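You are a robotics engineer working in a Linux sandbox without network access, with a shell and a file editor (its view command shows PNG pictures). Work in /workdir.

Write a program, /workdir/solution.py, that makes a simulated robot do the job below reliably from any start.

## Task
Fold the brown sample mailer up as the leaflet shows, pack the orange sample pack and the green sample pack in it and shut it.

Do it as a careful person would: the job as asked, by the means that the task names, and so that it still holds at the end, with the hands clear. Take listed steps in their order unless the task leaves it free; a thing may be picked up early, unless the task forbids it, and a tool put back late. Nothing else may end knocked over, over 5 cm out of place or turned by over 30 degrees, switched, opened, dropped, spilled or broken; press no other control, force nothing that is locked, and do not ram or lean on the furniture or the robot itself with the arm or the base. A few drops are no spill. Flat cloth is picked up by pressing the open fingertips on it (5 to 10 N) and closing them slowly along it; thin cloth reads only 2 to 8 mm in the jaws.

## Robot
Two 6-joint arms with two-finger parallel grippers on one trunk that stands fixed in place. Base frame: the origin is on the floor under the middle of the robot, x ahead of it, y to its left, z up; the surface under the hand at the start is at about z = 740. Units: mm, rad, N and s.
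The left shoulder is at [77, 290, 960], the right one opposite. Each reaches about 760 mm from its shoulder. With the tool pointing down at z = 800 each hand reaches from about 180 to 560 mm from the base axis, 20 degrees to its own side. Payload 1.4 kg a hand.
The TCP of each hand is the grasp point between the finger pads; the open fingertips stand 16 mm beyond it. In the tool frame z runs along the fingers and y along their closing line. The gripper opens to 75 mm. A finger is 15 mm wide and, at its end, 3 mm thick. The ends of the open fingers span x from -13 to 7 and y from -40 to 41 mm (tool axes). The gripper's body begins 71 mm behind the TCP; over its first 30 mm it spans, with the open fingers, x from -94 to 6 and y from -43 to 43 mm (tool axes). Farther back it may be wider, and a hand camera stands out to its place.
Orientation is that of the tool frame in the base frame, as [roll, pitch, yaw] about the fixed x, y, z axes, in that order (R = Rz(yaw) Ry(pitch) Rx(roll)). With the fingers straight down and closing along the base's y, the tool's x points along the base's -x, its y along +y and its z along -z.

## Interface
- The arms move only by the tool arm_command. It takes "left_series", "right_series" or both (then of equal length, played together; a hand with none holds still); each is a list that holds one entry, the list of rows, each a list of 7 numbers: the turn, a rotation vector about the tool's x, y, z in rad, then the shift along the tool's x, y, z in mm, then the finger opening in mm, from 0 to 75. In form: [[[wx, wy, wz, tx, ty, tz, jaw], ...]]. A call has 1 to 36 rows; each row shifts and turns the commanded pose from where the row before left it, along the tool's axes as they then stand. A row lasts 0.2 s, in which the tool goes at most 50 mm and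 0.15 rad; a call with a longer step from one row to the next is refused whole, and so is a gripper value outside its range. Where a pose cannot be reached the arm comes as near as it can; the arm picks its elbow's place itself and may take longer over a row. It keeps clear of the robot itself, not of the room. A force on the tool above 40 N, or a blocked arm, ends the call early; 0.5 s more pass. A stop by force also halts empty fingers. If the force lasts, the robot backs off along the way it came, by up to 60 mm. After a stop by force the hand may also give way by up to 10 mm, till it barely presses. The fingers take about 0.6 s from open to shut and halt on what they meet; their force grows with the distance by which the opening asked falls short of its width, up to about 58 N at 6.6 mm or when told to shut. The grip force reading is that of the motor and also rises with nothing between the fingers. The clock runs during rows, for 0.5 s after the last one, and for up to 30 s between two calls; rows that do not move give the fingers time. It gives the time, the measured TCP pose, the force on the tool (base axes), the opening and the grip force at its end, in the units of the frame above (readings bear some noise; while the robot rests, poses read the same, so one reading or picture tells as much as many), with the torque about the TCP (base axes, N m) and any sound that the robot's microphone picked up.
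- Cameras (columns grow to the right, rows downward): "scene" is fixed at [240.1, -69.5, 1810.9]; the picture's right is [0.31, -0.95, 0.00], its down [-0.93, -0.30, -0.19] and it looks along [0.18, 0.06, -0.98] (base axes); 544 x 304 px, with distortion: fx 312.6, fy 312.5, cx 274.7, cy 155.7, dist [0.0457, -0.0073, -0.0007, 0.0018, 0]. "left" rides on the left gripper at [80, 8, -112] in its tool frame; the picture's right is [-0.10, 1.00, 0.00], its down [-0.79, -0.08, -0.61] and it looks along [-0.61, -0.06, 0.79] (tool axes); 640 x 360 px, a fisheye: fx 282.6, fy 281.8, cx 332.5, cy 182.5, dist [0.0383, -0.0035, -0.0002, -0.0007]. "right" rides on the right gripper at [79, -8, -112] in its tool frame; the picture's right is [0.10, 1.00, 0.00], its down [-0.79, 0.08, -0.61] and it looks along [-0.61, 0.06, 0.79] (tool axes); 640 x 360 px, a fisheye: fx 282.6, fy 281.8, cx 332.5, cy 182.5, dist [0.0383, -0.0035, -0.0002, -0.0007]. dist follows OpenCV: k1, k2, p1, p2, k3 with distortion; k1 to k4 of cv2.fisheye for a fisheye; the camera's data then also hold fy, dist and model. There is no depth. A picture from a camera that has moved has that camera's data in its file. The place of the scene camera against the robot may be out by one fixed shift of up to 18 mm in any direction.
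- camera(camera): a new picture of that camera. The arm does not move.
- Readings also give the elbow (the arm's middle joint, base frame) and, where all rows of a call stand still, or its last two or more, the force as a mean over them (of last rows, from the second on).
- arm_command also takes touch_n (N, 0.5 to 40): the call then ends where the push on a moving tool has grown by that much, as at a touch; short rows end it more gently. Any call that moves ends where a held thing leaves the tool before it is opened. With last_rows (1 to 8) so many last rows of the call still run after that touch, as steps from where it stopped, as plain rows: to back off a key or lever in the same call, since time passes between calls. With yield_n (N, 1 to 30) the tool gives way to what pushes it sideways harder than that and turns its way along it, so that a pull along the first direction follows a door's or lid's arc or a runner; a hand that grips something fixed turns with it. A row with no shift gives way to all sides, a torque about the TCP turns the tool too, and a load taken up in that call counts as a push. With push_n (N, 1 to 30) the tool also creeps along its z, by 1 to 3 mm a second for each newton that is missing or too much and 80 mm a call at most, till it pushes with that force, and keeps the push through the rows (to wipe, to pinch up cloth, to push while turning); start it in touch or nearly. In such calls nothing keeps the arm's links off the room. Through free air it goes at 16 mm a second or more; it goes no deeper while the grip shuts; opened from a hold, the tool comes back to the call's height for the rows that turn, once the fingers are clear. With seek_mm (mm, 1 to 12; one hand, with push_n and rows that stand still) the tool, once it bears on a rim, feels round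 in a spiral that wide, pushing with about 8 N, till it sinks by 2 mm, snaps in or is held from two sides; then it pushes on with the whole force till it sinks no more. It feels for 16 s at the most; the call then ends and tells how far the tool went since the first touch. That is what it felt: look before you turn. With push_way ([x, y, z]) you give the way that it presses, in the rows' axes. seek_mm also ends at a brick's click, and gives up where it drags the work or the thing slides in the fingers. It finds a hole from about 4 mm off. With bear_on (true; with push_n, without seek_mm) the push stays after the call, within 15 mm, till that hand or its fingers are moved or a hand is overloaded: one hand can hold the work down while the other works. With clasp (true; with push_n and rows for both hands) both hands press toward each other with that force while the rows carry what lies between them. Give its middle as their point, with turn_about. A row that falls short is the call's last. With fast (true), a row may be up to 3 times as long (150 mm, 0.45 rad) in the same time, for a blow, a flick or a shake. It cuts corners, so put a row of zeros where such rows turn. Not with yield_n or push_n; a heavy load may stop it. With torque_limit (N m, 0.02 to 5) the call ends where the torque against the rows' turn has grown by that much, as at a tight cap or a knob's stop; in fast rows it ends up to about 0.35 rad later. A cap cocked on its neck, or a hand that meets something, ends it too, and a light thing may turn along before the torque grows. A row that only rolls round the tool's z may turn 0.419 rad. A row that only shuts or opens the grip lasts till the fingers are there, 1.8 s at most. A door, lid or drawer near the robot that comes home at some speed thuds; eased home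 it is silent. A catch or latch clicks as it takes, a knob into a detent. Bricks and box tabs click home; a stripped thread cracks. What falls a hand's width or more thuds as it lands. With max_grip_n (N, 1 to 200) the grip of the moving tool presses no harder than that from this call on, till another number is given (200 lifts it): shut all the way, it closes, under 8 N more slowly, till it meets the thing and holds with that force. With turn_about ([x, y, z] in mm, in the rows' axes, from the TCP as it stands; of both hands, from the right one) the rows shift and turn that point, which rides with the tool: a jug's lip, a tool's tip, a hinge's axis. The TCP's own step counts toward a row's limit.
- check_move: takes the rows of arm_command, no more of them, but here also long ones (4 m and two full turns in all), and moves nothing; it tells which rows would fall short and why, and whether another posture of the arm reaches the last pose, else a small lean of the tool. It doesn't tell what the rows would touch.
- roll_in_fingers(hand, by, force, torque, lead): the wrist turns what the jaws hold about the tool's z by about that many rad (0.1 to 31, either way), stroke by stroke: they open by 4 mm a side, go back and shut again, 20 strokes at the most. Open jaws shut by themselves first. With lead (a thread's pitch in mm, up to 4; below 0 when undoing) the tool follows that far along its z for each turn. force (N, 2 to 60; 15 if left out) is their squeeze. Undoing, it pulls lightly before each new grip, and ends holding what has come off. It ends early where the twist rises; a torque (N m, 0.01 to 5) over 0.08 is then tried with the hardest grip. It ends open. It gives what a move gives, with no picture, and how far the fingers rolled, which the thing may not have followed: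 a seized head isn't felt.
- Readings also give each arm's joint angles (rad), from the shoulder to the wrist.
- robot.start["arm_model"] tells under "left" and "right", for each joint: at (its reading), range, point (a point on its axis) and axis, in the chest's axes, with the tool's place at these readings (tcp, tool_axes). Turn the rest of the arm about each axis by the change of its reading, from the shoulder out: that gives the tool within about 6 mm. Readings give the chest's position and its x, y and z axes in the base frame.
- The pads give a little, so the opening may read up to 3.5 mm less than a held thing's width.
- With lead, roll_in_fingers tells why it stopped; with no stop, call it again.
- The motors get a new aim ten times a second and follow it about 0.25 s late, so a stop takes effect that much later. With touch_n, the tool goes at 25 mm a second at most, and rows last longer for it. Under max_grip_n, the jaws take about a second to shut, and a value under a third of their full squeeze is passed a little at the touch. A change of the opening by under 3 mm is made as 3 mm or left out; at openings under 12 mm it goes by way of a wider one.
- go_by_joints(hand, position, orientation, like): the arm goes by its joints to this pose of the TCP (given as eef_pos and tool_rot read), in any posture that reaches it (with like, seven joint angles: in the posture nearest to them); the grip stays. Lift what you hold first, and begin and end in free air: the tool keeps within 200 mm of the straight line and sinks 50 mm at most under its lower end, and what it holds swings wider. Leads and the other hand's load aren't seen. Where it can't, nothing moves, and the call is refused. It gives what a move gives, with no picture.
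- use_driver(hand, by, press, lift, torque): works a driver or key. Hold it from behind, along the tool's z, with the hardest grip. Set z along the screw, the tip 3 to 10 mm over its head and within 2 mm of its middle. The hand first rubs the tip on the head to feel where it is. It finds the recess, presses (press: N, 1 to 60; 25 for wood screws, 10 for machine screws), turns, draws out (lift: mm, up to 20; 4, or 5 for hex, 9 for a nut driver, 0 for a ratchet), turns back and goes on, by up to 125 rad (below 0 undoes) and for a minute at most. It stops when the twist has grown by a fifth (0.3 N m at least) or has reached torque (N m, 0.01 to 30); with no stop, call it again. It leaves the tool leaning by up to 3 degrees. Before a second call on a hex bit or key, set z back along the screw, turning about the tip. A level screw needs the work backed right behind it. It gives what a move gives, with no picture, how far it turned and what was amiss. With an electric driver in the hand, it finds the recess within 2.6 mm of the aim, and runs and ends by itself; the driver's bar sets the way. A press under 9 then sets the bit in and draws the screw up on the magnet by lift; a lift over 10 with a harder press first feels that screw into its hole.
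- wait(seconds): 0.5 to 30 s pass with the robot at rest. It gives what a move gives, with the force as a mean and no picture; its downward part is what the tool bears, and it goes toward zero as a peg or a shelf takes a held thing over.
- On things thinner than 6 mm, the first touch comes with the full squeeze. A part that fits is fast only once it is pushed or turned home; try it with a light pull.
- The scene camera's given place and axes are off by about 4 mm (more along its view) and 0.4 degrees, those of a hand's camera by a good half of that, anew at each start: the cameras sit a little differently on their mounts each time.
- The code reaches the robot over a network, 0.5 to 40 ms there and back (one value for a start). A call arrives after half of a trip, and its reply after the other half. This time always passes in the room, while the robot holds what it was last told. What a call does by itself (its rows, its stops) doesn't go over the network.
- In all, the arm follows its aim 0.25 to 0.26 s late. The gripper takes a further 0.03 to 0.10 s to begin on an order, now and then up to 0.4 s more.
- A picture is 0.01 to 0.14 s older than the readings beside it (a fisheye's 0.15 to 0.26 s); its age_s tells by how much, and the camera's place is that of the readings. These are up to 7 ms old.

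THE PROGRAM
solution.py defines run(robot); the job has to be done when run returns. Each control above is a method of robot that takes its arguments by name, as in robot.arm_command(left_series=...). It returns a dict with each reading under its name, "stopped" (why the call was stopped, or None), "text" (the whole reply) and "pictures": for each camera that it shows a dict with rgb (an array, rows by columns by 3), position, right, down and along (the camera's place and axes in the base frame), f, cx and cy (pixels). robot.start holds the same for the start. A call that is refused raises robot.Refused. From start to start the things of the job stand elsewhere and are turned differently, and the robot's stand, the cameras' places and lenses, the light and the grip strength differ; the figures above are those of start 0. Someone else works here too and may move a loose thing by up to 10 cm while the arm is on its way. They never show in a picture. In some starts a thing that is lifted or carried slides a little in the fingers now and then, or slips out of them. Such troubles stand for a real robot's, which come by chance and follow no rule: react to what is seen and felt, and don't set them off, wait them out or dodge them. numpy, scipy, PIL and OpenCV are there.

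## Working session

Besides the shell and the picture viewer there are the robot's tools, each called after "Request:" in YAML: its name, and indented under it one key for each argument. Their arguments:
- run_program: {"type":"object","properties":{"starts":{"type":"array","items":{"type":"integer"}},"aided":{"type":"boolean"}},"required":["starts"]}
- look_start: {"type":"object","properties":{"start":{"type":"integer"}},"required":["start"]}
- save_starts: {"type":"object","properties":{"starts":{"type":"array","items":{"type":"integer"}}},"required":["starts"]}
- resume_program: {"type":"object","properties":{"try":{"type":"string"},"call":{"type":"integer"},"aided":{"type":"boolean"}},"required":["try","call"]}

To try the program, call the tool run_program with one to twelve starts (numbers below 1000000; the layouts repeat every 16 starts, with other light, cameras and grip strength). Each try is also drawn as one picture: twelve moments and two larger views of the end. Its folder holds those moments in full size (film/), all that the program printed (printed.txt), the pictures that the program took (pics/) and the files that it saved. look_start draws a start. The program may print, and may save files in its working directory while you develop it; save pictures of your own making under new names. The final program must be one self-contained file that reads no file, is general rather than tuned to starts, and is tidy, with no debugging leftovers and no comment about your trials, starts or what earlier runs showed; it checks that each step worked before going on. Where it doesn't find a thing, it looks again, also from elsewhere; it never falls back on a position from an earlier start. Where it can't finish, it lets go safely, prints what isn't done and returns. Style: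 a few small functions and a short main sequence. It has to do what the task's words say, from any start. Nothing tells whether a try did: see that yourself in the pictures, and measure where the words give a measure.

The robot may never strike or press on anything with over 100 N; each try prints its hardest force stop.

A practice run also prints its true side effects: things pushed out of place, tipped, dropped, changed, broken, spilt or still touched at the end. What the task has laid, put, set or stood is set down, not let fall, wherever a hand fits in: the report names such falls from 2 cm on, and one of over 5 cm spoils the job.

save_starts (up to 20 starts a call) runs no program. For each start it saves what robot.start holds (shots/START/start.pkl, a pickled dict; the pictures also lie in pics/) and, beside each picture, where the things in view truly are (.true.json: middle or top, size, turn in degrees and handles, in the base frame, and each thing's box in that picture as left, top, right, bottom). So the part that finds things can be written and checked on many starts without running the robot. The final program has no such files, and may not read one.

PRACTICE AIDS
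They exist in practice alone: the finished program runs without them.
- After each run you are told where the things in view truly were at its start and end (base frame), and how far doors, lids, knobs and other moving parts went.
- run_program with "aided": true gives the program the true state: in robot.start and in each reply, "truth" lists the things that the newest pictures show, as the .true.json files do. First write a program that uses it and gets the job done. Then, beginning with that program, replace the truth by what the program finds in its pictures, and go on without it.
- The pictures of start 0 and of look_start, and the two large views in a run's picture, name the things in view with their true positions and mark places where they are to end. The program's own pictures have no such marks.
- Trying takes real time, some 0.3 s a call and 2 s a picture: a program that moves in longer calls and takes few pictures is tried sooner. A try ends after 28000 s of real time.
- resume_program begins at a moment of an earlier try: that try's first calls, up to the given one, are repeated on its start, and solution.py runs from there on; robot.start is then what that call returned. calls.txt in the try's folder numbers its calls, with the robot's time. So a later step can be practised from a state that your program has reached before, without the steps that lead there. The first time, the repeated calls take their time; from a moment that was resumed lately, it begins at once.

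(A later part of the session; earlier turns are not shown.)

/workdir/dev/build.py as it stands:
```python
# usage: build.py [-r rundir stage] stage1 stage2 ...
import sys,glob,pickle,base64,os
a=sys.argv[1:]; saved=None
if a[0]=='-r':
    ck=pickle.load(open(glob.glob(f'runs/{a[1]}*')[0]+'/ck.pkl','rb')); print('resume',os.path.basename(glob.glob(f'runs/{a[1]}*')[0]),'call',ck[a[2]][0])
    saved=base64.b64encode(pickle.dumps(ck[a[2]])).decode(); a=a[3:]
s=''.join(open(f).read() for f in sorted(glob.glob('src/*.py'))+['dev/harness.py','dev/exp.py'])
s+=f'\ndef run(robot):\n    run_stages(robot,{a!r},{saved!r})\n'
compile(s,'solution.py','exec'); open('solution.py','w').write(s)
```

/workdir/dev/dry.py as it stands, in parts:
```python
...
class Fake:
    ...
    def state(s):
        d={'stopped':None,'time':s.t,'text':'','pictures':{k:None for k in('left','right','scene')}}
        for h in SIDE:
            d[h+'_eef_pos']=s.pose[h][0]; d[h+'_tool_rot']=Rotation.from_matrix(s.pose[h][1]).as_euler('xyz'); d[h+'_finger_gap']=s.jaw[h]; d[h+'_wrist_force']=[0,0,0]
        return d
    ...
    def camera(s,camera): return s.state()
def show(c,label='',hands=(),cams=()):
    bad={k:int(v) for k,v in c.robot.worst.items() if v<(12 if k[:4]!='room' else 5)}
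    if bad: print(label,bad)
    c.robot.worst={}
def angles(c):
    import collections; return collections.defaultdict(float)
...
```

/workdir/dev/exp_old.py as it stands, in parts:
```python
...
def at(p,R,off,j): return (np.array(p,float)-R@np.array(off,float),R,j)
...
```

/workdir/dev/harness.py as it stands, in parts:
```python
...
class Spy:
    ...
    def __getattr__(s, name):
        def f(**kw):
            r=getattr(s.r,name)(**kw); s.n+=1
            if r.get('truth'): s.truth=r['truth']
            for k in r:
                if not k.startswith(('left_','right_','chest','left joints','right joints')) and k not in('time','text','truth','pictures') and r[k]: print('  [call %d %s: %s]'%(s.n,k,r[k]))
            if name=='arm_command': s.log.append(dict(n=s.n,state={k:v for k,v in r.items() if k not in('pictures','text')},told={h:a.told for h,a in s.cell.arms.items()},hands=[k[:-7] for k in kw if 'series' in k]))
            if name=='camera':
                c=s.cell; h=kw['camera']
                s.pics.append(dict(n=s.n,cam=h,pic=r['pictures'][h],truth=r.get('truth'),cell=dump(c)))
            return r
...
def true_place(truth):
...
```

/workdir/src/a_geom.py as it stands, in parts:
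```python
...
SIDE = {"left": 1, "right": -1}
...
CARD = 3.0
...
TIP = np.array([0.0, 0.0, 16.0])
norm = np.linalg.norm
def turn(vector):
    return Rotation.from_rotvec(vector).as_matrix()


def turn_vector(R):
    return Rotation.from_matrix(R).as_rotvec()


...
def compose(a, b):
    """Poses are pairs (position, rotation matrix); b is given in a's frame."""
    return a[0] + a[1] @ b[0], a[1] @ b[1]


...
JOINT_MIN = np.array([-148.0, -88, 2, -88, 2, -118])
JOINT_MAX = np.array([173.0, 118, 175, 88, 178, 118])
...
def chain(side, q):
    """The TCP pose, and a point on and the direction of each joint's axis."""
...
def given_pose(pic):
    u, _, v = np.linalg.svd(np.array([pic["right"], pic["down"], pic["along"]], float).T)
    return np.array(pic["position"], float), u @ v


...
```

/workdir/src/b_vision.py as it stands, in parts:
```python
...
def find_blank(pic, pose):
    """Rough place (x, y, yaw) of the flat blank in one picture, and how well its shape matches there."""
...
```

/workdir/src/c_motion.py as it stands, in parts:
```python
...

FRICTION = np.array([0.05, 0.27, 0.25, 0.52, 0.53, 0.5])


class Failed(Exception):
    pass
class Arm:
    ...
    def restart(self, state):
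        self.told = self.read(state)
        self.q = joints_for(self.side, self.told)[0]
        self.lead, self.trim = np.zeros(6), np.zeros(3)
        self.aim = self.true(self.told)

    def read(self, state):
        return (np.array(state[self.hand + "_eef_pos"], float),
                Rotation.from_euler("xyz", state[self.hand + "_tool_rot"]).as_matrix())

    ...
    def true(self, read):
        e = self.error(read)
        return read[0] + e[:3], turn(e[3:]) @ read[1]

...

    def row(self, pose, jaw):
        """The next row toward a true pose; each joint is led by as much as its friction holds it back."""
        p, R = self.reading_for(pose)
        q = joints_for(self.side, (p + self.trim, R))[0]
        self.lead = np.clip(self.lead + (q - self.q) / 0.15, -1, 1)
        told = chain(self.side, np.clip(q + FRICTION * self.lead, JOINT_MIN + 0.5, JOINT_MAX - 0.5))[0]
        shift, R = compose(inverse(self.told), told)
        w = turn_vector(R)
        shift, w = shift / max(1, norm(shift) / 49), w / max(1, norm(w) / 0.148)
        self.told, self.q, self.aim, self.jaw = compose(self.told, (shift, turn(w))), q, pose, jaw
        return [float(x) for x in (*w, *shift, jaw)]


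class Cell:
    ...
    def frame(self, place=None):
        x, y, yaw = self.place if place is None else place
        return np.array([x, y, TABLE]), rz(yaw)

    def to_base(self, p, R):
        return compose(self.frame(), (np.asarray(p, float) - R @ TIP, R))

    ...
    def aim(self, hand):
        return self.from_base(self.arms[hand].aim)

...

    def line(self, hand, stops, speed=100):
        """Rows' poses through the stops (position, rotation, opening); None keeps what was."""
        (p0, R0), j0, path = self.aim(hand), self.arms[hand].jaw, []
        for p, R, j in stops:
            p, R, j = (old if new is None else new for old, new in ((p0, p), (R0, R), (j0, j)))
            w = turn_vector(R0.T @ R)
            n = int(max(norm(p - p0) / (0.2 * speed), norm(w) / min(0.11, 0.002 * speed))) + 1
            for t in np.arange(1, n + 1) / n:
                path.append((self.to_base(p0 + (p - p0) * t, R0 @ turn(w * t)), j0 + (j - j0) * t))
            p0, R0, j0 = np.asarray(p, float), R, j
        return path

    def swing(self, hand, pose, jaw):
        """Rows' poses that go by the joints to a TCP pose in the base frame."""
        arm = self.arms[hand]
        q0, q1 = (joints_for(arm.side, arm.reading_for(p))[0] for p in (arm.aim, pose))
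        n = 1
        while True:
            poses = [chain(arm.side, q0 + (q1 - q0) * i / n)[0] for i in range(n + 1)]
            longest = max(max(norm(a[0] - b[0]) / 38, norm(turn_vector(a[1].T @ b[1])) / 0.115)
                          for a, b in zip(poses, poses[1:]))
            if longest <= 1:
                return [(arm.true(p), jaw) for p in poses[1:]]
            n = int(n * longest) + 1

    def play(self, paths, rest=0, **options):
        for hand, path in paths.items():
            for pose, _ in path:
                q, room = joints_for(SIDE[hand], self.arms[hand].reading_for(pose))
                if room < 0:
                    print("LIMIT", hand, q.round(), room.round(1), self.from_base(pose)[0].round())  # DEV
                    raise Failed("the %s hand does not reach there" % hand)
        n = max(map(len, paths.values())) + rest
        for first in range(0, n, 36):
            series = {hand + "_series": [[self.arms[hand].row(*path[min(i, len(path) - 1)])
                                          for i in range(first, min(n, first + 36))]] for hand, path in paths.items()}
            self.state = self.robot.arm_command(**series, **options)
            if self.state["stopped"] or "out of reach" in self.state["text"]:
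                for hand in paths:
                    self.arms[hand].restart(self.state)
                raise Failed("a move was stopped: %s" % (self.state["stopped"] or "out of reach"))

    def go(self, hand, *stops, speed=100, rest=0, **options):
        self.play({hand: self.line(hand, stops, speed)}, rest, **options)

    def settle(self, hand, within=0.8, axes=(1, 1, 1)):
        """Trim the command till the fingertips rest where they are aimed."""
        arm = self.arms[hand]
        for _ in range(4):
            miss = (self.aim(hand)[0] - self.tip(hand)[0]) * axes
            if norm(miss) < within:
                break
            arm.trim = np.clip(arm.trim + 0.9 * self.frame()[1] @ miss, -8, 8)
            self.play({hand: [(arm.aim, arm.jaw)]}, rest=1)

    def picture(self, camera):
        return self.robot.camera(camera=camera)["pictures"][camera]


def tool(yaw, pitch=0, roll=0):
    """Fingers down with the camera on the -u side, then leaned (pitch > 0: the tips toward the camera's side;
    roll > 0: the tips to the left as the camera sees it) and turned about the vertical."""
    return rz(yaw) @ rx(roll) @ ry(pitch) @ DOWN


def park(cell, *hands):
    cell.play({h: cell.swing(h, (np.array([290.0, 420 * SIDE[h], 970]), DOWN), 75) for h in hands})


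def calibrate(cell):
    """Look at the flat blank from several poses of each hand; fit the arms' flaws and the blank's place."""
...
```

```bash
cd /workdir && cat dev/exp.py >> dev/exp_old.py && python3 - <<'EOF'
import re
s=open('src/c_motion.py').read()
s=s.replace('''FRICTION = np.array([0.05, 0.27, 0.25, 0.52, 0.53, 0.5])
''','''FRICTION = np.array([0.05, 0.27, 0.25, 0.52, 0.53, 0.5])
STIFFNESS = np.radians([240e3, 240e3, 240e3, 15e3, 15e3, 9e3])
FREE = np.zeros(6)
''')
s=s.replace('''        self.aim = self.true(self.told)
''','''        self.aim, self.load = self.true(self.told), FREE
''')
s=s.replace('''    def row(self, pose, jaw):
        """The next row toward a true pose; each joint is led by as much as its friction holds it back."""''','''    def row(self, pose, jaw, load):
        """The next row toward a true pose; each joint is led by as much as friction and the load hold it back."""''')
s=s.replace('''        told = chain(self.side, np.clip(q + FRICTION * self.lead, JOINT_MIN + 0.5, JOINT_MAX - 0.5))[0]
''','''        _, points, axes = chain(self.side, q)
        ahead = FRICTION * self.lead + np.c_[np.cross(axes, p - points), axes] @ load / STIFFNESS
        told = chain(self.side, np.clip(q + ahead, JOINT_MIN + 0.5, JOINT_MAX - 0.5))[0]
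''')
s=s.replace('''        self.told, self.q, self.aim, self.jaw = compose(self.told, (shift, turn(w))), q, pose, jaw
''','''        self.told = compose(self.told, (shift, turn(w)))
        self.q, self.aim, self.jaw, self.load = q, pose, jaw, load
''')
a=s.index('    def line(self'); b=s.index('    def swing(self')
s=s[:a]+'''    def line(self, hand, stops, speed=100):
        """Rows' poses, openings and loads on straight lines through the stops."""
        arm, path = self.arms[hand], []
        (p0, R0), jaw0, load0 = self.aim(hand), arm.jaw, arm.load
        for p, R, jaw, load in stops:
            w, load = turn_vector(R0.T @ R), (load.reshape(2, 3) @ self.frame()[1].T).ravel()
            n = int(max(norm(p - p0) / (0.2 * speed), norm(w) / min(0.11, 0.002 * speed), norm((load - load0)[:3]) / 8))
            for t in np.arange(1, n + 2) / (n + 1):
                path.append((self.to_base(p0 + (p - p0) * t, R0 @ turn(w * t)), jaw0 + (jaw - jaw0) * t,
                             load0 + (load - load0) * t))
            p0, R0, jaw0, load0 = p, R, jaw, load
        return path

'''+s[b:]
s=s.replace("return [(arm.true(p), jaw) for p in poses[1:]]","return [(arm.true(p), jaw, FREE) for p in poses[1:]]")
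s=s.replace("for pose, _ in path:","for pose, _, _ in path:")
s=s.replace("self.play({hand: [(arm.aim, arm.jaw)]}, rest=1)","self.play({hand: [(arm.aim, arm.jaw, arm.load)]}, rest=1)")
s=s.replace('''    def settle(self''','''    def travel(self, **stops):
        self.play({hand: self.swing(hand, self.to_base(p, R), jaw) for hand, (p, R, jaw, _) in stops.items()})

    def grip(self, hand, jaw, force=200):
        arm = self.arms[hand]
        self.play({hand: [(arm.aim, jaw, arm.load)]}, rest=2, max_grip_n=force)
        return self.state[hand + "_finger_gap"]

    def settle(self''')
s=s.replace('''def park(cell''','''def at(point, R, gap=0, finger=0, push=(0, 0, 0), shut=False):
    """A stop that puts a fingertip (finger: 1 or -1 along the tool's y, 0 for both) over the point with its lowest
    corner at the point's height, and pushes there with the given force."""
    tip = R @ [0, finger * (gap / 2 + 1.4), 0]
    sag = 6.5 * abs(R[2, 0]) + (1.4 if finger else gap / 2 + 2.8) * abs(R[2, 1])
    return np.add(point, [0, 0, sag]) - tip, R, 0 if shut else gap, np.r_[push, np.cross(tip + R @ TIP, push)]


def park(cell''')
open('src/c_motion.py','w').write(s)
s=open('dev/harness.py').read()
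s=s.replace("k not in('time','text','truth','pictures') and r[k]","k not in('time','text','truth','pictures','stops so far') and not k.startswith('stopped in') and r[k]")
open('dev/harness.py','w').write(s)
EOF
cat > dev/exp.py <<'EOF'

def begin(c):
    park(c,'left','right')
    pic=c.picture('scene'); place,score=find_blank(pic,given_pose(pic))
    c.place=true_place(c.robot.truth); c.place_weight=np.array([3,3,1])
    calibrate(c); print()
def sn(a): return np.sin(np.radians(a))
def cs(a): return np.cos(np.radians(a))
def sync(c):
    if c.robot.truth: c.place=true_place(c.robot.truth)
def hold(c,h,u,v,R,f=20,j=0,z=3,high=100):
    c.travel(**{h:at([u,v,high],R,j)})
    c.go(h,at([u,v,z+6],R,j),at([u,v,z+1],R,j),at([u,v,z],R,j,push=(0,0,-f))); show(c,'hold',[h])
def up(c,h,z=100):
    p,R=c.aim(h); j=c.arms[h].jaw
    c.go(h,(p+[0,0,1],R,j,FREE),(np.r_[p[:2],z],R,j,FREE))
def front_pinch(c,grip=12,f=26):
    h='right'; sync(c); v=35; T=lambda r:tool(90,-8-max(r,0)*0.45,r); R=T(-3)
    c.travel(right=at([-132,v,60],R,72,1))
    c.go(h,at([-132,v,4],R,72,1)); c.settle(h,1.0); show(c,'over',[h])
    c.go(h,at([-131,v,0],R,72,1),at([-124,v,0],R,72,1,(2,0,-2)),speed=15); show(c,'in',[h])
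    c.go(h,at([-51,v,3],T(-3),72,-1,(0,0,-f)),speed=25); show(c,'press',[h])
    g=c.grip(h,0,grip) or 68; show(c,'shut',[h],[h])
    for r in (3,8,15,25,35,46):
        g=c.state[h+'_finger_gap'] or 62
        c.go(h,at([min(-51,max(-60,-120+g)),v,3],T(r),g,-1,(0,0,-f),True),speed=30); show(c,r,[h])
    c.picture(h)
    c.go(h,at([-60,v,3],T(46),62,-1,(0,0,-8),True),at([-60,v,4],T(46),75,-1),rest=3); show(c,'open',[h]); c.go(h,at([-95,v,70],R,75)); show(c,'up',[h])
def seesaw(c):
    sync(c); R=tool(90,-15); hold(c,'right',-108,-30,R,8,high=50)
    L=tool(0,-30,-40); c.travel(left=at([190,175,70],L)); c.go('left',at([190,170,5],L)); show(c,'beside',['left'],['left','right'])
    c.go('left',at([190,118,5],L),at([190,118,15],L)); show(c,'under',['left'])
    up(c,'right',40); hold(c,'right',0,-20,tool(90,-25),high=40); c.picture('left'); show(c,'held')
EOF
cat dev/load.py; python3 dev/dry.py 397 25 -5.6 front_pinch seesaw; python3 dev/build.py -r 023 drag front_pinch seesaw
```

```text
import glob,sys,json
for _f in sorted(glob.glob('/workdir/src/*.py'))+['/workdir/dev/harness.py']: exec(compile(open(_f).read(),_f,'exec'))
time 36
resume 023_start15 call 34
```

Request:
resume_program:
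  try: "023_start15"
  call: 34
  aided: true

```text
start 15: the program ran to its end; ended at 106 s after 32 calls; force stops 0; side effects: sample mailer is still touched; picture: runs/029_start15/film.png
truly, at the start (base frame, mm): brown sample mailer middle [391.0, 93.0, 741.0], turned -108.0 degrees; orange sample pack middle [458.0, 483.0, 749.0], turned 11.0 degrees; brown sample mailer inside top [394.0, 92.0, 743.0], turned -108.0 degrees; green sample pack middle [363.0, -279.0, 749.0], turned 155.0 degrees; brown sample mailer right inner wall middle [331.0, -96.0, 741.0], turned to 0.0 degrees (shut 90.0, open 0.0); brown sample mailer right wall top middle [341.0, -64.0, 741.0], turned to 0.0 degrees (shut 90.0, open 0.0); brown sample mailer right outer wall middle [352.0, -31.0, 741.0], turned to 0.0 degrees (shut 90.0, open 0.0); brown sample mailer left front ear middle [340.0, 238.0, 741.0], turned to -0.0 degrees (shut 90.0, open 0.0); brown sample mailer right front ear middle [266.0, 4.0, 741.0], turned to -0.0 degrees (shut 90.0, open 0.0); brown sample mailer right back ear middle [441.0, -51.0, 741.0], turned to 0.0 degrees (shut 90.0, open 0.0); brown sample mailer left outer wall middle [430.0, 217.0, 741.0], turned to 0.0 degrees (shut 90.0, open 0.0); brown sample mailer front wall middle [302.0, 121.0, 741.0], turned to 0.0 degrees (shut 90.0, open 0.0); brown sample mailer left wall top middle [440.0, 251.0, 741.0], turned to 0.0 degrees (shut 90.0, open 0.0); brown sample mailer left inner wall middle [451.0, 283.0, 741.0], turned to 0.0 degrees (shut 90.0, open 0.0); brown sample mailer right lid wing middle [534.0, -68.0, 741.0], turned to 0.0 degrees (shut 90.0, open 0.0); brown sample mailer left back ear middle [515.0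, 183.0, 741.0], turned to 0.0 degrees (shut 90.0, open 0.0)
truly, at the end (base frame, mm): brown sample mailer middle [396.0, 13.0, 741.0], turned -100.0 degrees; orange sample pack middle [458.0, 483.0, 749.0], turned 11.0 degrees; brown sample mailer inside top [400.0, 12.0, 743.0], turned -100.0 degrees; green sample pack middle [363.0, -279.0, 749.0], turned 155.0 degrees; brown sample mailer left lid wing middle [597.0, 89.0, 742.0], turned to 1.1 degrees (shut 90.0, open 0.0); brown sample mailer left back ear middle [507.0, 117.0, 742.0], turned to 0.0 degrees (shut 90.0, open 0.0); brown sample mailer front wall middle [305.0, 29.0, 750.0], turned to 15.5 degrees (shut 90.0, open 0.0); brown sample mailer back wall middle [487.0, -4.0, 741.0], turned to -0.0 degrees (shut 90.0, open 0.0); brown sample mailer right outer wall middle [373.0, -115.0, 742.0], turned to 0.5 degrees (shut 90.0, open 0.0); brown sample mailer right front ear middle [285.0, -92.0, 750.0], turned to 0.4 degrees (shut 90.0, open 0.0); brown sample mailer right back ear middle [465.0, -124.0, 742.0], turned to 0.1 degrees (shut 90.0, open 0.0); brown sample mailer right wall top middle [367.0, -150.0, 742.0], turned to 0.1 degrees (shut 90.0, open 0.0); brown sample mailer left outer wall middle [418.0, 141.0, 742.0], turned to 0.0 degrees (shut 90.0, open 0.0); brown sample mailer lid middle [577.0, -19.0, 742.0], turned to 0.0 degrees (shut 90.0, open 0.0); brown sample mailer left front ear middle [328.0, 149.0, 750.0], turned to -0.0 degrees (shut 90.0, open 0.0); brown sample mailer left wall top middle [424.0, 175.0, 742.0], turned to 0.0 degrees (shut 90.0, open 0.0)
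truly, parts that move: brown sample mailer right inner wall turns from 90 (shut) to 0 (open) degrees: 0 at the start, 0 to 0 on the way, -0 at the end; brown sample mailer right wall top turns from 90 (shut) to 0 (open) degrees: 0 at the start, 0 to 0.1 on the way, 0.1 at the end; brown sample mailer right outer wall turns from 90 (shut) to 0 (open) degrees: 0 at the start, 0 to 1.5 on the way, 0.5 at the end; brown sample mailer left front ear turns from 90 (shut) to 0 (open) degrees: -0 at the start, -0 to -0 on the way, -0 at the end; brown sample mailer right front ear turns from 90 (shut) to 0 (open) degrees: -0 at the start, -0 to 0.4 on the way, 0.4 at the end; brown sample mailer right back ear turns from 90 (shut) to 0 (open) degrees: 0 at the start, 0 to 0.1 on the way, 0.1 at the end; brown sample mailer left outer wall turns from 90 (shut) to 0 (open) degrees: 0 at the start, 0 to 1.4 on the way, 0 at the end; brown sample mailer front wall turns from 90 (shut) to 0 (open) degrees: 0 at the start, 0 to 47.3 on the way, 15.5 at the end
== front_pinch call 34 t 59.1
40 over: R[-94.1 35.7 7.8] e[0.6 0.7 0.8] f[-2 -3 1] g72/0 |box [0. 0.1 0.1] z1 t0| 
41 in: R[-82.3 35.7 2.2] e[ 4.4 0.7 -0.8] f[0 0 1] g72/0 |box [ 3.8 -0.7 0.1] z1 t0| 
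42 press: R[-90.6 30.2 -8.6] e[ -2.2 -4.8 -10.6] f[ 7 2 30] g71/0 |box [ 3.8 -0.7 0.1] z1 t0| 
44 shut: R[-93.1 29.7 -8.7] e[ -4.7 -5.3 -10.8] f[ 0 -1 29] g64/13 |box [ 3.3 -0.7 -0.1] z1 t0| 
45 3: R[-89.5 29.8 -3.9] e[-0.1 -5.2 -9.8] f[-2 1 28] g64/12 |box [ 3.3 -0.7 -0.1] z1 t0| F=4
46 8: R[-89. 29.8 -1.3] e[ 0.1 -5.2 -10.4] f[-1 0 28] g64/12 |box [ 3.3 -0.7 -0.1] z1 t0| F=9
47 15: R[-87.8 29.5 2.1] e[ 0.7 -5.5 -11.5] f[-2 0 28] g63/9 |box [ 3.3 -0.7 -0.1] z0 t0| F=17
48 25: R[-85.2 30.5 9.1] e[ 1.4 -4.5 -10.4] f[ 0 0 27] g62/9 |box [ 3.3 -0.7 -0.1] z0 t0| F=27
49 35: R[-83.2 31.9 14.4] e[ 1.4 -3.1 -10. ] f[-1 0 29] g59/16 |box [ 3.8 -0.7 0.1] z1 t0| F=36
50 46: R[-78.1 32.6 18.5] e[ 3.3 -2.4 -9.9] f[ 2 0 30] g59/16 |box [ 3.8 -0.7 0.1] z1 t0| F=47
52 open: R[-87.6 35.4 35.2] e[-0.6 0.4 0.1] f[ 4 1 -2] g75/0 |box [0.3 0.3 0.3] z1 t0| F=19
53 up: R[-97.2 36.4 70.3] e[-2.2 1.4 -2.7] f[ 2 3 -2] g75/0 |box [0.3 0.3 0.3] z1 t0| F=19
54 after front_pinch: |box [0.3 0.3 0.3] z1 t0| F=19
== seesaw call 54 t 90.8
56 hold: R[-109. -34.2 1.4] e[-1. -4.2 -3.3] f[ 0 -1 16] g26/4 |box [-3.5 1. -0.2] z9 t8| Lo=1 Ro=1 F=8
60 beside: L[184.6 168.6 9.8] e[-5.4 -1.4 0.5] f[0 2 2] g0/39 |box [-2.3 1. -0.2] z9 t8| Lo=1 Ro=1 F=7
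61 under: L[189.3 119.7 16.2] e[-0.7 1.7 -3.1] f[ 3 1 -4] g0/39 |box [-0.8 -3.5 -2.6] z12 t10| Lo=1 Ro=1 F=10 B=-1
64 hold: R[ -6.2 -28.3 -3.1] e[-6.2 -8.3 -8.9] f[-1 -1 29] g0/38 |box [ -1.2 -12.5 -4.6] z0 t0| F=15 Lw=1
65 held: |box [ -1.2 -12.5 -4.6] z0 t0| F=15 Lw=1
66 after seesaw: |box [ -1.2 -12.5 -4.6] z0 t0| F=15 Lw=1
```

```bash
cd /workdir && cat >> dev/exp.py <<'EOF'
def front_sweep(c,tops=(70,100,125,150)):
    sync(c); h='right'; v=-25
    c.travel(right=at([-135,v,50],tool(90,-20,-10))); c.grip(h,0)
    hold(c,'left',20,35,tool(0,-5,-35),22); sync(c)
    def arc(a,f=5):
        w=np.clip((a-60)/40,0,1); r=62-14*w
        return at([-61.5-r*cs(a)-4*sn(a),v,1.5+r*sn(a)-13*(1-w)-2*cs(a)*w],tool(90,-20,-10),push=f*np.array([1-w+w*sn(a),0,w*cs(a)]))
    a0=angles(c).get('F') or 19
    for t in tops:
        p=arc(a0,0); c.go(h,(p[0]-[10,0,0],*p[1:])); c.go(h,*[arc(a) for a in np.arange(a0,t+1,5)],speed=40); show(c,t,[h])
        c.go(h,*[(arc(a)[0]-[8,0,-8],arc(a)[1],0,FREE) for a in np.arange(t,t*0.4,-10)],speed=80); show(c,'out',[h],[h]); a0=angles(c).get('F') or t*0.5
EOF
python3 dev/dry.py 397 25 -5.6 front_sweep; python3 dev/build.py -r 029 front_pinch front_sweep
```

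```text
time 35
resume 029_start15 call 54
```

Request:
resume_program:
  try: "029_start15"
  call: 54
  aided: true

```text
start 15: the program ran to its end; ended at 126 s after 21 calls; force stops 0; side effects: sample mailer is still touched; picture: runs/030_start15/film.png
truly, at the start (base frame, mm): brown sample mailer middle [391.0, 93.0, 741.0], turned -108.0 degrees; orange sample pack middle [458.0, 483.0, 749.0], turned 11.0 degrees; brown sample mailer inside top [394.0, 92.0, 743.0], turned -108.0 degrees; green sample pack middle [363.0, -279.0, 749.0], turned 155.0 degrees; brown sample mailer right inner wall middle [331.0, -96.0, 741.0], turned to 0.0 degrees (shut 90.0, open 0.0); brown sample mailer right wall top middle [341.0, -64.0, 741.0], turned to 0.0 degrees (shut 90.0, open 0.0); brown sample mailer right outer wall middle [352.0, -31.0, 741.0], turned to 0.0 degrees (shut 90.0, open 0.0); brown sample mailer left front ear middle [340.0, 238.0, 741.0], turned to -0.0 degrees (shut 90.0, open 0.0); brown sample mailer right front ear middle [266.0, 4.0, 741.0], turned to -0.0 degrees (shut 90.0, open 0.0); brown sample mailer right back ear middle [441.0, -51.0, 741.0], turned to 0.0 degrees (shut 90.0, open 0.0); brown sample mailer left outer wall middle [430.0, 217.0, 741.0], turned to 0.0 degrees (shut 90.0, open 0.0); brown sample mailer front wall middle [302.0, 121.0, 741.0], turned to 0.0 degrees (shut 90.0, open 0.0); brown sample mailer left wall top middle [440.0, 251.0, 741.0], turned to 0.0 degrees (shut 90.0, open 0.0); brown sample mailer left inner wall middle [451.0, 283.0, 741.0], turned to 0.0 degrees (shut 90.0, open 0.0); brown sample mailer right lid wing middle [534.0, -68.0, 741.0], turned to 0.0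 degrees (shut 90.0, open 0.0); brown sample mailer left back ear middle [515.0, 183.0, 741.0], turned to 0.0 degrees (shut 90.0, open 0.0)
truly, at the end (base frame, mm): brown sample mailer middle [397.0, 25.0, 741.0], turned -95.0 degrees; orange sample pack middle [458.0, 483.0, 749.0], turned 11.0 degrees; brown sample mailer inside top [401.0, 25.0, 743.0], turned -95.0 degrees; green sample pack middle [363.0, -279.0, 749.0], turned 155.0 degrees; brown sample mailer front wall middle [326.0, 31.0, 771.0], turned to 73.0 degrees (shut 90.0, open 0.0); brown sample mailer left outer wall middle [409.0, 154.0, 741.0], turned to 0.0 degrees (shut 90.0, open 0.0); brown sample mailer back wall middle [490.0, 17.0, 741.0], turned to -0.0 degrees (shut 90.0, open 0.0); brown sample mailer right front ear middle [313.0, -90.0, 770.0], turned to -5.0 degrees (shut 90.0, open 0.0); brown sample mailer left back ear middle [499.0, 139.0, 742.0], turned to 0.0 degrees (shut 90.0, open 0.0); brown sample mailer left front ear middle [336.0, 153.0, 770.0], turned to -5.0 degrees (shut 90.0, open 0.0); brown sample mailer left wall top middle [412.0, 189.0, 742.0], turned to 0.0 degrees (shut 90.0, open 0.0); brown sample mailer right outer wall middle [385.0, -104.0, 741.0], turned to -0.0 degrees (shut 90.0, open 0.0); brown sample mailer left inner wall middle [415.0, 223.0, 742.0], turned to -0.0 degrees (shut 90.0, open 0.0); brown sample mailer right wall top middle [382.0, -139.0, 742.0], turned to 0.0 degrees (shut 90.0, open 0.0); brown sample mailer lid middle [580.0, 8.0, 742.0], turned to 0.0 degrees (shut 90.0, open 0.0); brown sample mailer left lid wing middle [591.0, 118.0, 742.0], turned to 0.0 degrees (shut 90.0, open 0.0)
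truly, parts that move: brown sample mailer right inner wall turns from 90 (shut) to 0 (open) degrees: 0 at the start, 0 to 0 on the way, -0 at the end; brown sample mailer right wall top turns from 90 (shut) to 0 (open) degrees: 0 at the start, 0 to 0 on the way, 0 at the end; brown sample mailer right outer wall turns from 90 (shut) to 0 (open) degrees: 0 at the start, 0 to 0 on the way, -0 at the end; brown sample mailer left front ear turns from 90 (shut) to 0 (open) degrees: -0 at the start, -15.6 to -0 on the way, -5 at the end; brown sample mailer right front ear turns from 90 (shut) to 0 (open) degrees: -0 at the start, -15.6 to -0 on the way, -5 at the end; brown sample mailer right back ear turns from 90 (shut) to 0 (open) degrees: 0 at the start, 0 to 0 on the way, 0 at the end; brown sample mailer left outer wall turns from 90 (shut) to 0 (open) degrees: 0 at the start, 0 to 0 on the way, 0 at the end; brown sample mailer front wall turns from 90 (shut) to 0 (open) degrees: 0 at the start, 0 to 143 on the way, 73 at the end
== front_sweep call 54 t 90.8
58 hold: L[ 9.6 38.6 -4. ] e[-10.4 3.6 -9. ] f[ 2 1 23] g0/44 |box [-0.2 0. 0. ] z0 t0| F=19
60 70: R[-90.5 -24.9 48.6] e[-5.1 0.1 -0.6] f[-11 -2 7] g0/43 |box [ 0.2 0. -0. ] z0 t0| F=61
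62 out: R[-126.5 -28.2 28.4] e[-1.3 -3.2 -1.8] f[1 0 1] g0/43 |box [ 0.2 0. -0. ] z0 t0| F=27
64 100: R[-50.2 -22.4 53.9] e[8.9 2.6 1.9] f[-6 -3 2] g0/43 |box [ 0.2 0. -0. ] z0 t0| F=102
66 out: R[-111.4 -27.3 44.5] e[ 1. -2.3 -2.1] f[2 2 0] g0/43 |box [ 0.2 0. -0. ] z0 t0| F=49
68 125: R[-31.5 -24. 44.4] e[ 6. 1. -0.4] f[-6 0 2] g0/43 |box [ 0.2 0. -0. ] z0 t0| F=125
70 out: R[-106.2 -27.7 47.5] e[ 2.1 -2.7 -2.4] f[ 2 3 -1] g0/44 |box [ 0.2 0. -0. ] z0 t0| F=62
72 150: R[-18.8 -23.6 33.5] e[4.2 1.4 1.9] f[-5 -2 15] g0/43 |box [ 0.2 0. -0. ] z0 t0| F=143 LFe=-15 RFe=-15
74 out: R[-92. -27.7 53.7] e[ 1.3 -2.7 -3.5] f[ 3 1 -1] g0/43 |box [ 0.2 0. -0. ] z0 t0| F=73 LFe=-5 RFe=-5
75 after front_sweep: |box [ 0.2 0. -0. ] z0 t0| F=73 LFe=-5 RFe=-5
```

```bash
cd /workdir && cat > src/b_mailer.py <<'EOF'

# ---------------------------------------------------------------- the mailer
# Mailer frame: origin on the table under the middle of the floor panel, u toward the lid, v to the left.
# A panel: the one it hangs on, a point of their crease, the way from the crease into it, its outline when flat.

def mirrored(half):
    return half + [(u, -v) for u, v in half[::-1]]


EAR = [(65, 94.8), (122.3, 94.8), (119.7, 127.3), (106.3, 151.3), (68, 151.3), (65, 148)]
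WING = [(127.5, 86.7), (127.5, 93), (129, 98), (138, 112.5), (157.5, 129.2), (178.3, 140.4), (218.2, 140.4), (237.6, 86.7)]
PANELS = {"floor": (None, (0, 0), (1, 0), mirrored([(-61.5, 98.2), (61.5, 98.2)])),
          "front": ("floor", (-61.5, 0), (-1, 0), mirrored([(-113.5, 3), (-117, 8), (-124, 10), (-124, 94.8), (-61.5, 94.8)])),
          "back": ("floor", (61.5, 0), (1, 0), mirrored([(61.5, 94.8), (124.6, 94.8)])),
          "lid": ("back", (124.6, 0), (1, 0), mirrored([(124.6, 86.7), (244, 86.7)])),
          "tuck": ("lid", (244, 0), (1, 0), mirrored([(244, 82.8), (284, 81.8), (295, 74.6), (300.4, 62.5)]))}
for _hand, _side in SIDE.items():
    for _name, _parent, _crease, _outline in (
            ("front ear", "front", 94.8, [(-u, v) for u, v in EAR]), ("back ear", "back", 94.8, EAR), ("wing", "lid", 86.7, WING),
            ("outer", "floor", 98.2, [(-63, 98.2), (-63, 161), (63, 161), (63, 98.2)]),
            ("rim", _hand + " outer", 161, [(-59.1, 161), (-58.8, 168), (58.8, 168), (59.1, 161)]),
            ("inner", _hand + " rim", 168, [(-58.8, 168), (-56, 227.8), (56, 227.8), (58.8, 168)])):
        PANELS[_hand + " " + _name] = _parent, (0, _crease * _side), (0, _side), [(u, v * _side) for u, v in _outline]


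def fold(angles):
    """Each panel's pose (from its flat place to its folded one) at these crease angles; those left out are 0."""
    poses = {None: (np.zeros(3), np.eye(3))}
    for name, (parent, crease, way, _) in PANELS.items():
        R, pivot = turn(np.radians(angles.get(name, 0)) * np.array([way[1], -way[0], 0])), np.array([*crease, CARD / 2])
        poses[name] = compose(poses[parent], (pivot - R @ pivot, R))
    return poses

EOF
python3 - <<'EOF'
s=open('/workdir/dev/dry.py').read()
s=s.replace("def show(c,label","""LONG={'F':'front','B':'back','lid':'lid','T':'tuck'}
for _a,_h in (('L','left'),('R','right')):
    for _b,_n in (('o','outer'),('t','rim'),('i','inner'),('Fe','front ear'),('Be','back ear'),('w','wing')): LONG[_a+_b]=_h+' '+_n
def show(c,label""")
open('/workdir/dev/dry.py','w').write(s)
EOF
cat >> dev/exp.py <<'EOF'
def pinch(c,h,crease,az,L,yaw,pitch,top=44,grip=10,f=22):
    sync(c); d=np.array([cs(az),sn(az),0]); s=int(np.sign(tool(yaw)[:,1]@d)); j=min(75,L+11); o=np.array([*crease,0.]); Z=np.array([0,0,1.])
    T=lambda r:tool(yaw,pitch-max(r,0)*0.3,s*r); R=T(-3)
    c.travel(**{h:at(o+d*(L+8)+60*Z,R,j,s)}); c.go(h,at(o+d*(L+8)+4*Z,R,j,s),max_grip_n=200); c.settle(h,1.0)
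    c.go(h,at(o+d*(L+7),R,j,s),at(o+d*(L+1.5),R,j,s,-2*Z),speed=15)
    c.go(h,at(o+d*(L-j-1.5)+3*Z,R,j,-s,-f*Z),speed=25)
    g=c.grip(h,0,grip); show(c,'shut',[h])
    c.go(h,*[at(o-d*(1.5+4*max(0,1-r/30))+3*Z,T(r),L+3-r/8,-s,-f*Z,True) for r in np.linspace(0,top,7)],speed=40); show(c,'rolled',[h],[h])
    c.go(h,at(o-d*1.5+3*Z,T(top),L,-s,-8*Z,True)); c.go(h,at(o-d*1.5+4*Z,T(top),75,-s),rest=2,max_grip_n=200)
    c.go(h,at(o+d*L/2+70*Z,R,75)); show(c,'up',[h])
def back1(c):
    pinch(c,'left',(192,86.7),90,53.7,0,-24,36)
    hold(c,'right',0,-10,tool(90,-30),22,high=110); sync(c)
    h='left'; c.go(h,at([192,165,40],tool(0,-30,-45)),at([192,160,3],tool(0,-30,-45)),at([192,122,3],tool(0,-30,-45)),speed=60); show(c,'under',[h],[h])
    for a0,a1 in ((5,25),(25,50),(50,80)):
        c.go(h,*[back_arc(a) for a in range(a0,a1+1,5)],speed=70); show(c,a1,[h],[h])
    c.go(h,*[back_arc(a) for a in range(75,20,-10)]); show(c,'out',[h],[h])
def back_arc(a,r=130): return at([61.5+r*cs(a)+5*sn(a),122-12*min(1,a/40),r*sn(a)],tool(0,-30+min(a,120)/4,-45))
def back2(c):
    up(c,'right'); hold(c,'right',0,-195,tool(0,-10,15),22); sync(c); h='left'
    for a0,a1 in ((25,100),(100,130),(130,150)):
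        c.go(h,*[back_arc(a) for a in range(a0,a1+1,5)],speed=90); show(c,a1,[h],[h])
    c.go(h,*[back_arc(a) for a in range(145,50,-10)]); show(c,'out',[h],[h,'scene'])
EOF
python3 dev/dry.py 397 25 -5.6 back1 back2; python3 dev/build.py -r 030 front_sweep "up(c,'right')" "up(c,'left')" back1 back2
```

```text
rolled {'table': 11}
time 55
resume 030_start15 call 75
```

Request:
resume_program:
  try: "030_start15"
  call: 75
  aided: true

```text
start 15: the program ran to its end; ended at 150 s after 14 calls; force stops 0; side effects: sample mailer lid is still touched; sample mailer left dust is still touched; picture: runs/031_start15/film.png
truly, at the start (base frame, mm): brown sample mailer middle [391.0, 93.0, 741.0], turned -108.0 degrees; orange sample pack middle [458.0, 483.0, 749.0], turned 11.0 degrees; brown sample mailer inside top [394.0, 92.0, 743.0], turned -108.0 degrees; green sample pack middle [363.0, -279.0, 749.0], turned 155.0 degrees; brown sample mailer right inner wall middle [331.0, -96.0, 741.0], turned to 0.0 degrees (shut 90.0, open 0.0); brown sample mailer right wall top middle [341.0, -64.0, 741.0], turned to 0.0 degrees (shut 90.0, open 0.0); brown sample mailer right outer wall middle [352.0, -31.0, 741.0], turned to 0.0 degrees (shut 90.0, open 0.0); brown sample mailer left front ear middle [340.0, 238.0, 741.0], turned to -0.0 degrees (shut 90.0, open 0.0); brown sample mailer right front ear middle [266.0, 4.0, 741.0], turned to -0.0 degrees (shut 90.0, open 0.0); brown sample mailer right back ear middle [441.0, -51.0, 741.0], turned to 0.0 degrees (shut 90.0, open 0.0); brown sample mailer left outer wall middle [430.0, 217.0, 741.0], turned to 0.0 degrees (shut 90.0, open 0.0); brown sample mailer front wall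 middle [302.0, 121.0, 741.0], turned to 0.0 degrees (shut 90.0, open 0.0); brown sample mailer left wall top middle [440.0, 251.0, 741.0], turned to 0.0 degrees (shut 90.0, open 0.0); brown sample mailer left inner wall middle [451.0, 283.0, 741.0], turned to 0.0 degrees (shut 90.0, open 0.0); brown sample mailer right lid wing middle [534.0, -68.0, 741.0], turned to 0.0 degrees (shut 90.0, open 0.0); brown sample mailer left back ear middle [515.0, 183.0, 741.0], turned to 0.0 degrees (shut 90.0, open 0.0)
truly, at the end (base frame, mm): brown sample mailer middle [397.0, 26.0, 742.0], turned -95.0 degrees; orange sample pack middle [458.0, 483.0, 749.0], turned 11.0 degrees; brown sample mailer inside top [401.0, 25.0, 743.0], turned -95.0 degrees; green sample pack middle [363.0, -279.0, 749.0], turned 155.0 degrees; brown sample mailer left lid wing middle [592.0, 116.0, 753.0], turned to 29.2 degrees (shut 90.0, open 0.0); brown sample mailer front wall middle [327.0, 32.0, 771.0], turned to 73.0 degrees (shut 90.0, open 0.0); brown sample mailer left back ear middle [500.0, 139.0, 742.0], turned to 0.1 degrees (shut 90.0, open 0.0); brown sample mailer lid middle [581.0, 9.0, 741.0], turned to 0.0 degrees (shut 90.0, open 0.0); brown sample mailer right front ear middle [314.0, -90.0, 770.0], turned to -5.0 degrees (shut 90.0, open 0.0); brown sample mailer tuck flap middle [668.0, 1.0, 742.0], turned to 0.1 degrees (shut 90.0, open 0.0); brown sample mailer back wall middle [490.0, 17.0, 742.0], turned to -0.0 degrees (shut 90.0, open 0.0); brown sample mailer left front ear middle [336.0, 154.0, 770.0], turned to -5.0 degrees (shut 90.0, open 0.0); brown sample mailer right outer wall middle [386.0, -104.0, 742.0], turned to -0.0 degrees (shut 90.0, open 0.0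); brown sample mailer left outer wall middle [409.0, 155.0, 742.0], turned to 0.0 degrees (shut 90.0, open 0.0); brown sample mailer left wall top middle [412.0, 190.0, 742.0], turned to 0.0 degrees (shut 90.0, open 0.0); brown sample mailer right wall top middle [382.0, -139.0, 742.0], turned to 0.0 degrees (shut 90.0, open 0.0)
truly, parts that move: brown sample mailer right inner wall turns from 90 (shut) to 0 (open) degrees: 0 at the start, 0 to 0 on the way, -0 at the end; brown sample mailer right wall top turns from 90 (shut) to 0 (open) degrees: 0 at the start, 0 to 0 on the way, 0 at the end; brown sample mailer right outer wall turns from 90 (shut) to 0 (open) degrees: 0 at the start, 0 to 0 on the way, -0 at the end; brown sample mailer left front ear turns from 90 (shut) to 0 (open) degrees: -0 at the start, -15.6 to -0 on the way, -5 at the end; brown sample mailer right front ear turns from 90 (shut) to 0 (open) degrees: -0 at the start, -15.6 to -0 on the way, -5 at the end; brown sample mailer right back ear turns from 90 (shut) to 0 (open) degrees: 0 at the start, 0 to 0 on the way, 0 at the end; brown sample mailer left outer wall turns from 90 (shut) to 0 (open) degrees: 0 at the start, 0 to 0 on the way, 0 at the end; brown sample mailer front wall turns from 90 (shut) to 0 (open) degrees: 0 at the start, 0 to 143 on the way, 73 at the end
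== up(c,'right') call 75 t 126.2
77 after up(c,'right'): |box [ 0.2 0. -0. ] z0 t0| F=73 LFe=-5 RFe=-5
== up(c,'left') call 77 t 128.6
79 after up(c,'left'): |box [ 0.2 0. -0. ] z1 t0| F=73 LFe=-5 RFe=-5
== back1 call 79 t 131.8
88 shut: L[181.1 113.6 -11.4] e[-10.9 5.7 -15.4] f[-2 1 27] g60/10 |box [0. 0.8 0.1] z1 t0| F=73 LFe=-5 RFe=-5
  [call 89 left hand out of reach, approached as far as the arm can: row 12 (row 12: the arm would meet the other arm; short by 3.0 mm and 0.052 rad)]
 in name else name+'(c)')
    ~~~~^^^^^^^^^^^^^^^^^^^^^^^^^^^^^^^^^^^^^
  File "<string>", line 1, in <module>
  File "solution.py", line 615, in back1
    pinch(c,'left',(192,86.7),90,53.7,0,-24,36)
    ~~~~~^^^^^^^^^^^^^^^^^^^^^^^^^^^^^^^^^^^^^^
  File "solution.py", line 611, in pinch
    c.go(h,*[at(o-d*(1.5+4*max(0,1-r/30))+3*Z,T(r),L+3-r/8,-s,-f*Z,True) for r in np.linspace(0,top,7)],speed=40); show(c,'rolled',[h],[h])
    ~~~~^^^^^^^^^^^^^^^^^^^^^^^^^^^^^^^^^^^^^^^^^^^^^^^^^^^^^^^^^^^^^^^^^^^^^^^^^^^^^^^^^^^^^^^^^^^^^^^^^^^^^^^^^
  File "solution.py", line 411, in go
    self.play({hand: self.line(hand, stops, speed)}, rest, **options)
    ~~~~~~~~~^^^^^^^^^^^^^^^^^^^^^^^^^^^^^^^^^^^^^^^^^^^^^^^^^^^^^^^^
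  File "solution.py", line 408, in play
    raise Failed("a move was stopped: %s" % (self.state["stopped"] or "out of reach"))
<run_path>.Failed: a move was stopped: out of reach
```

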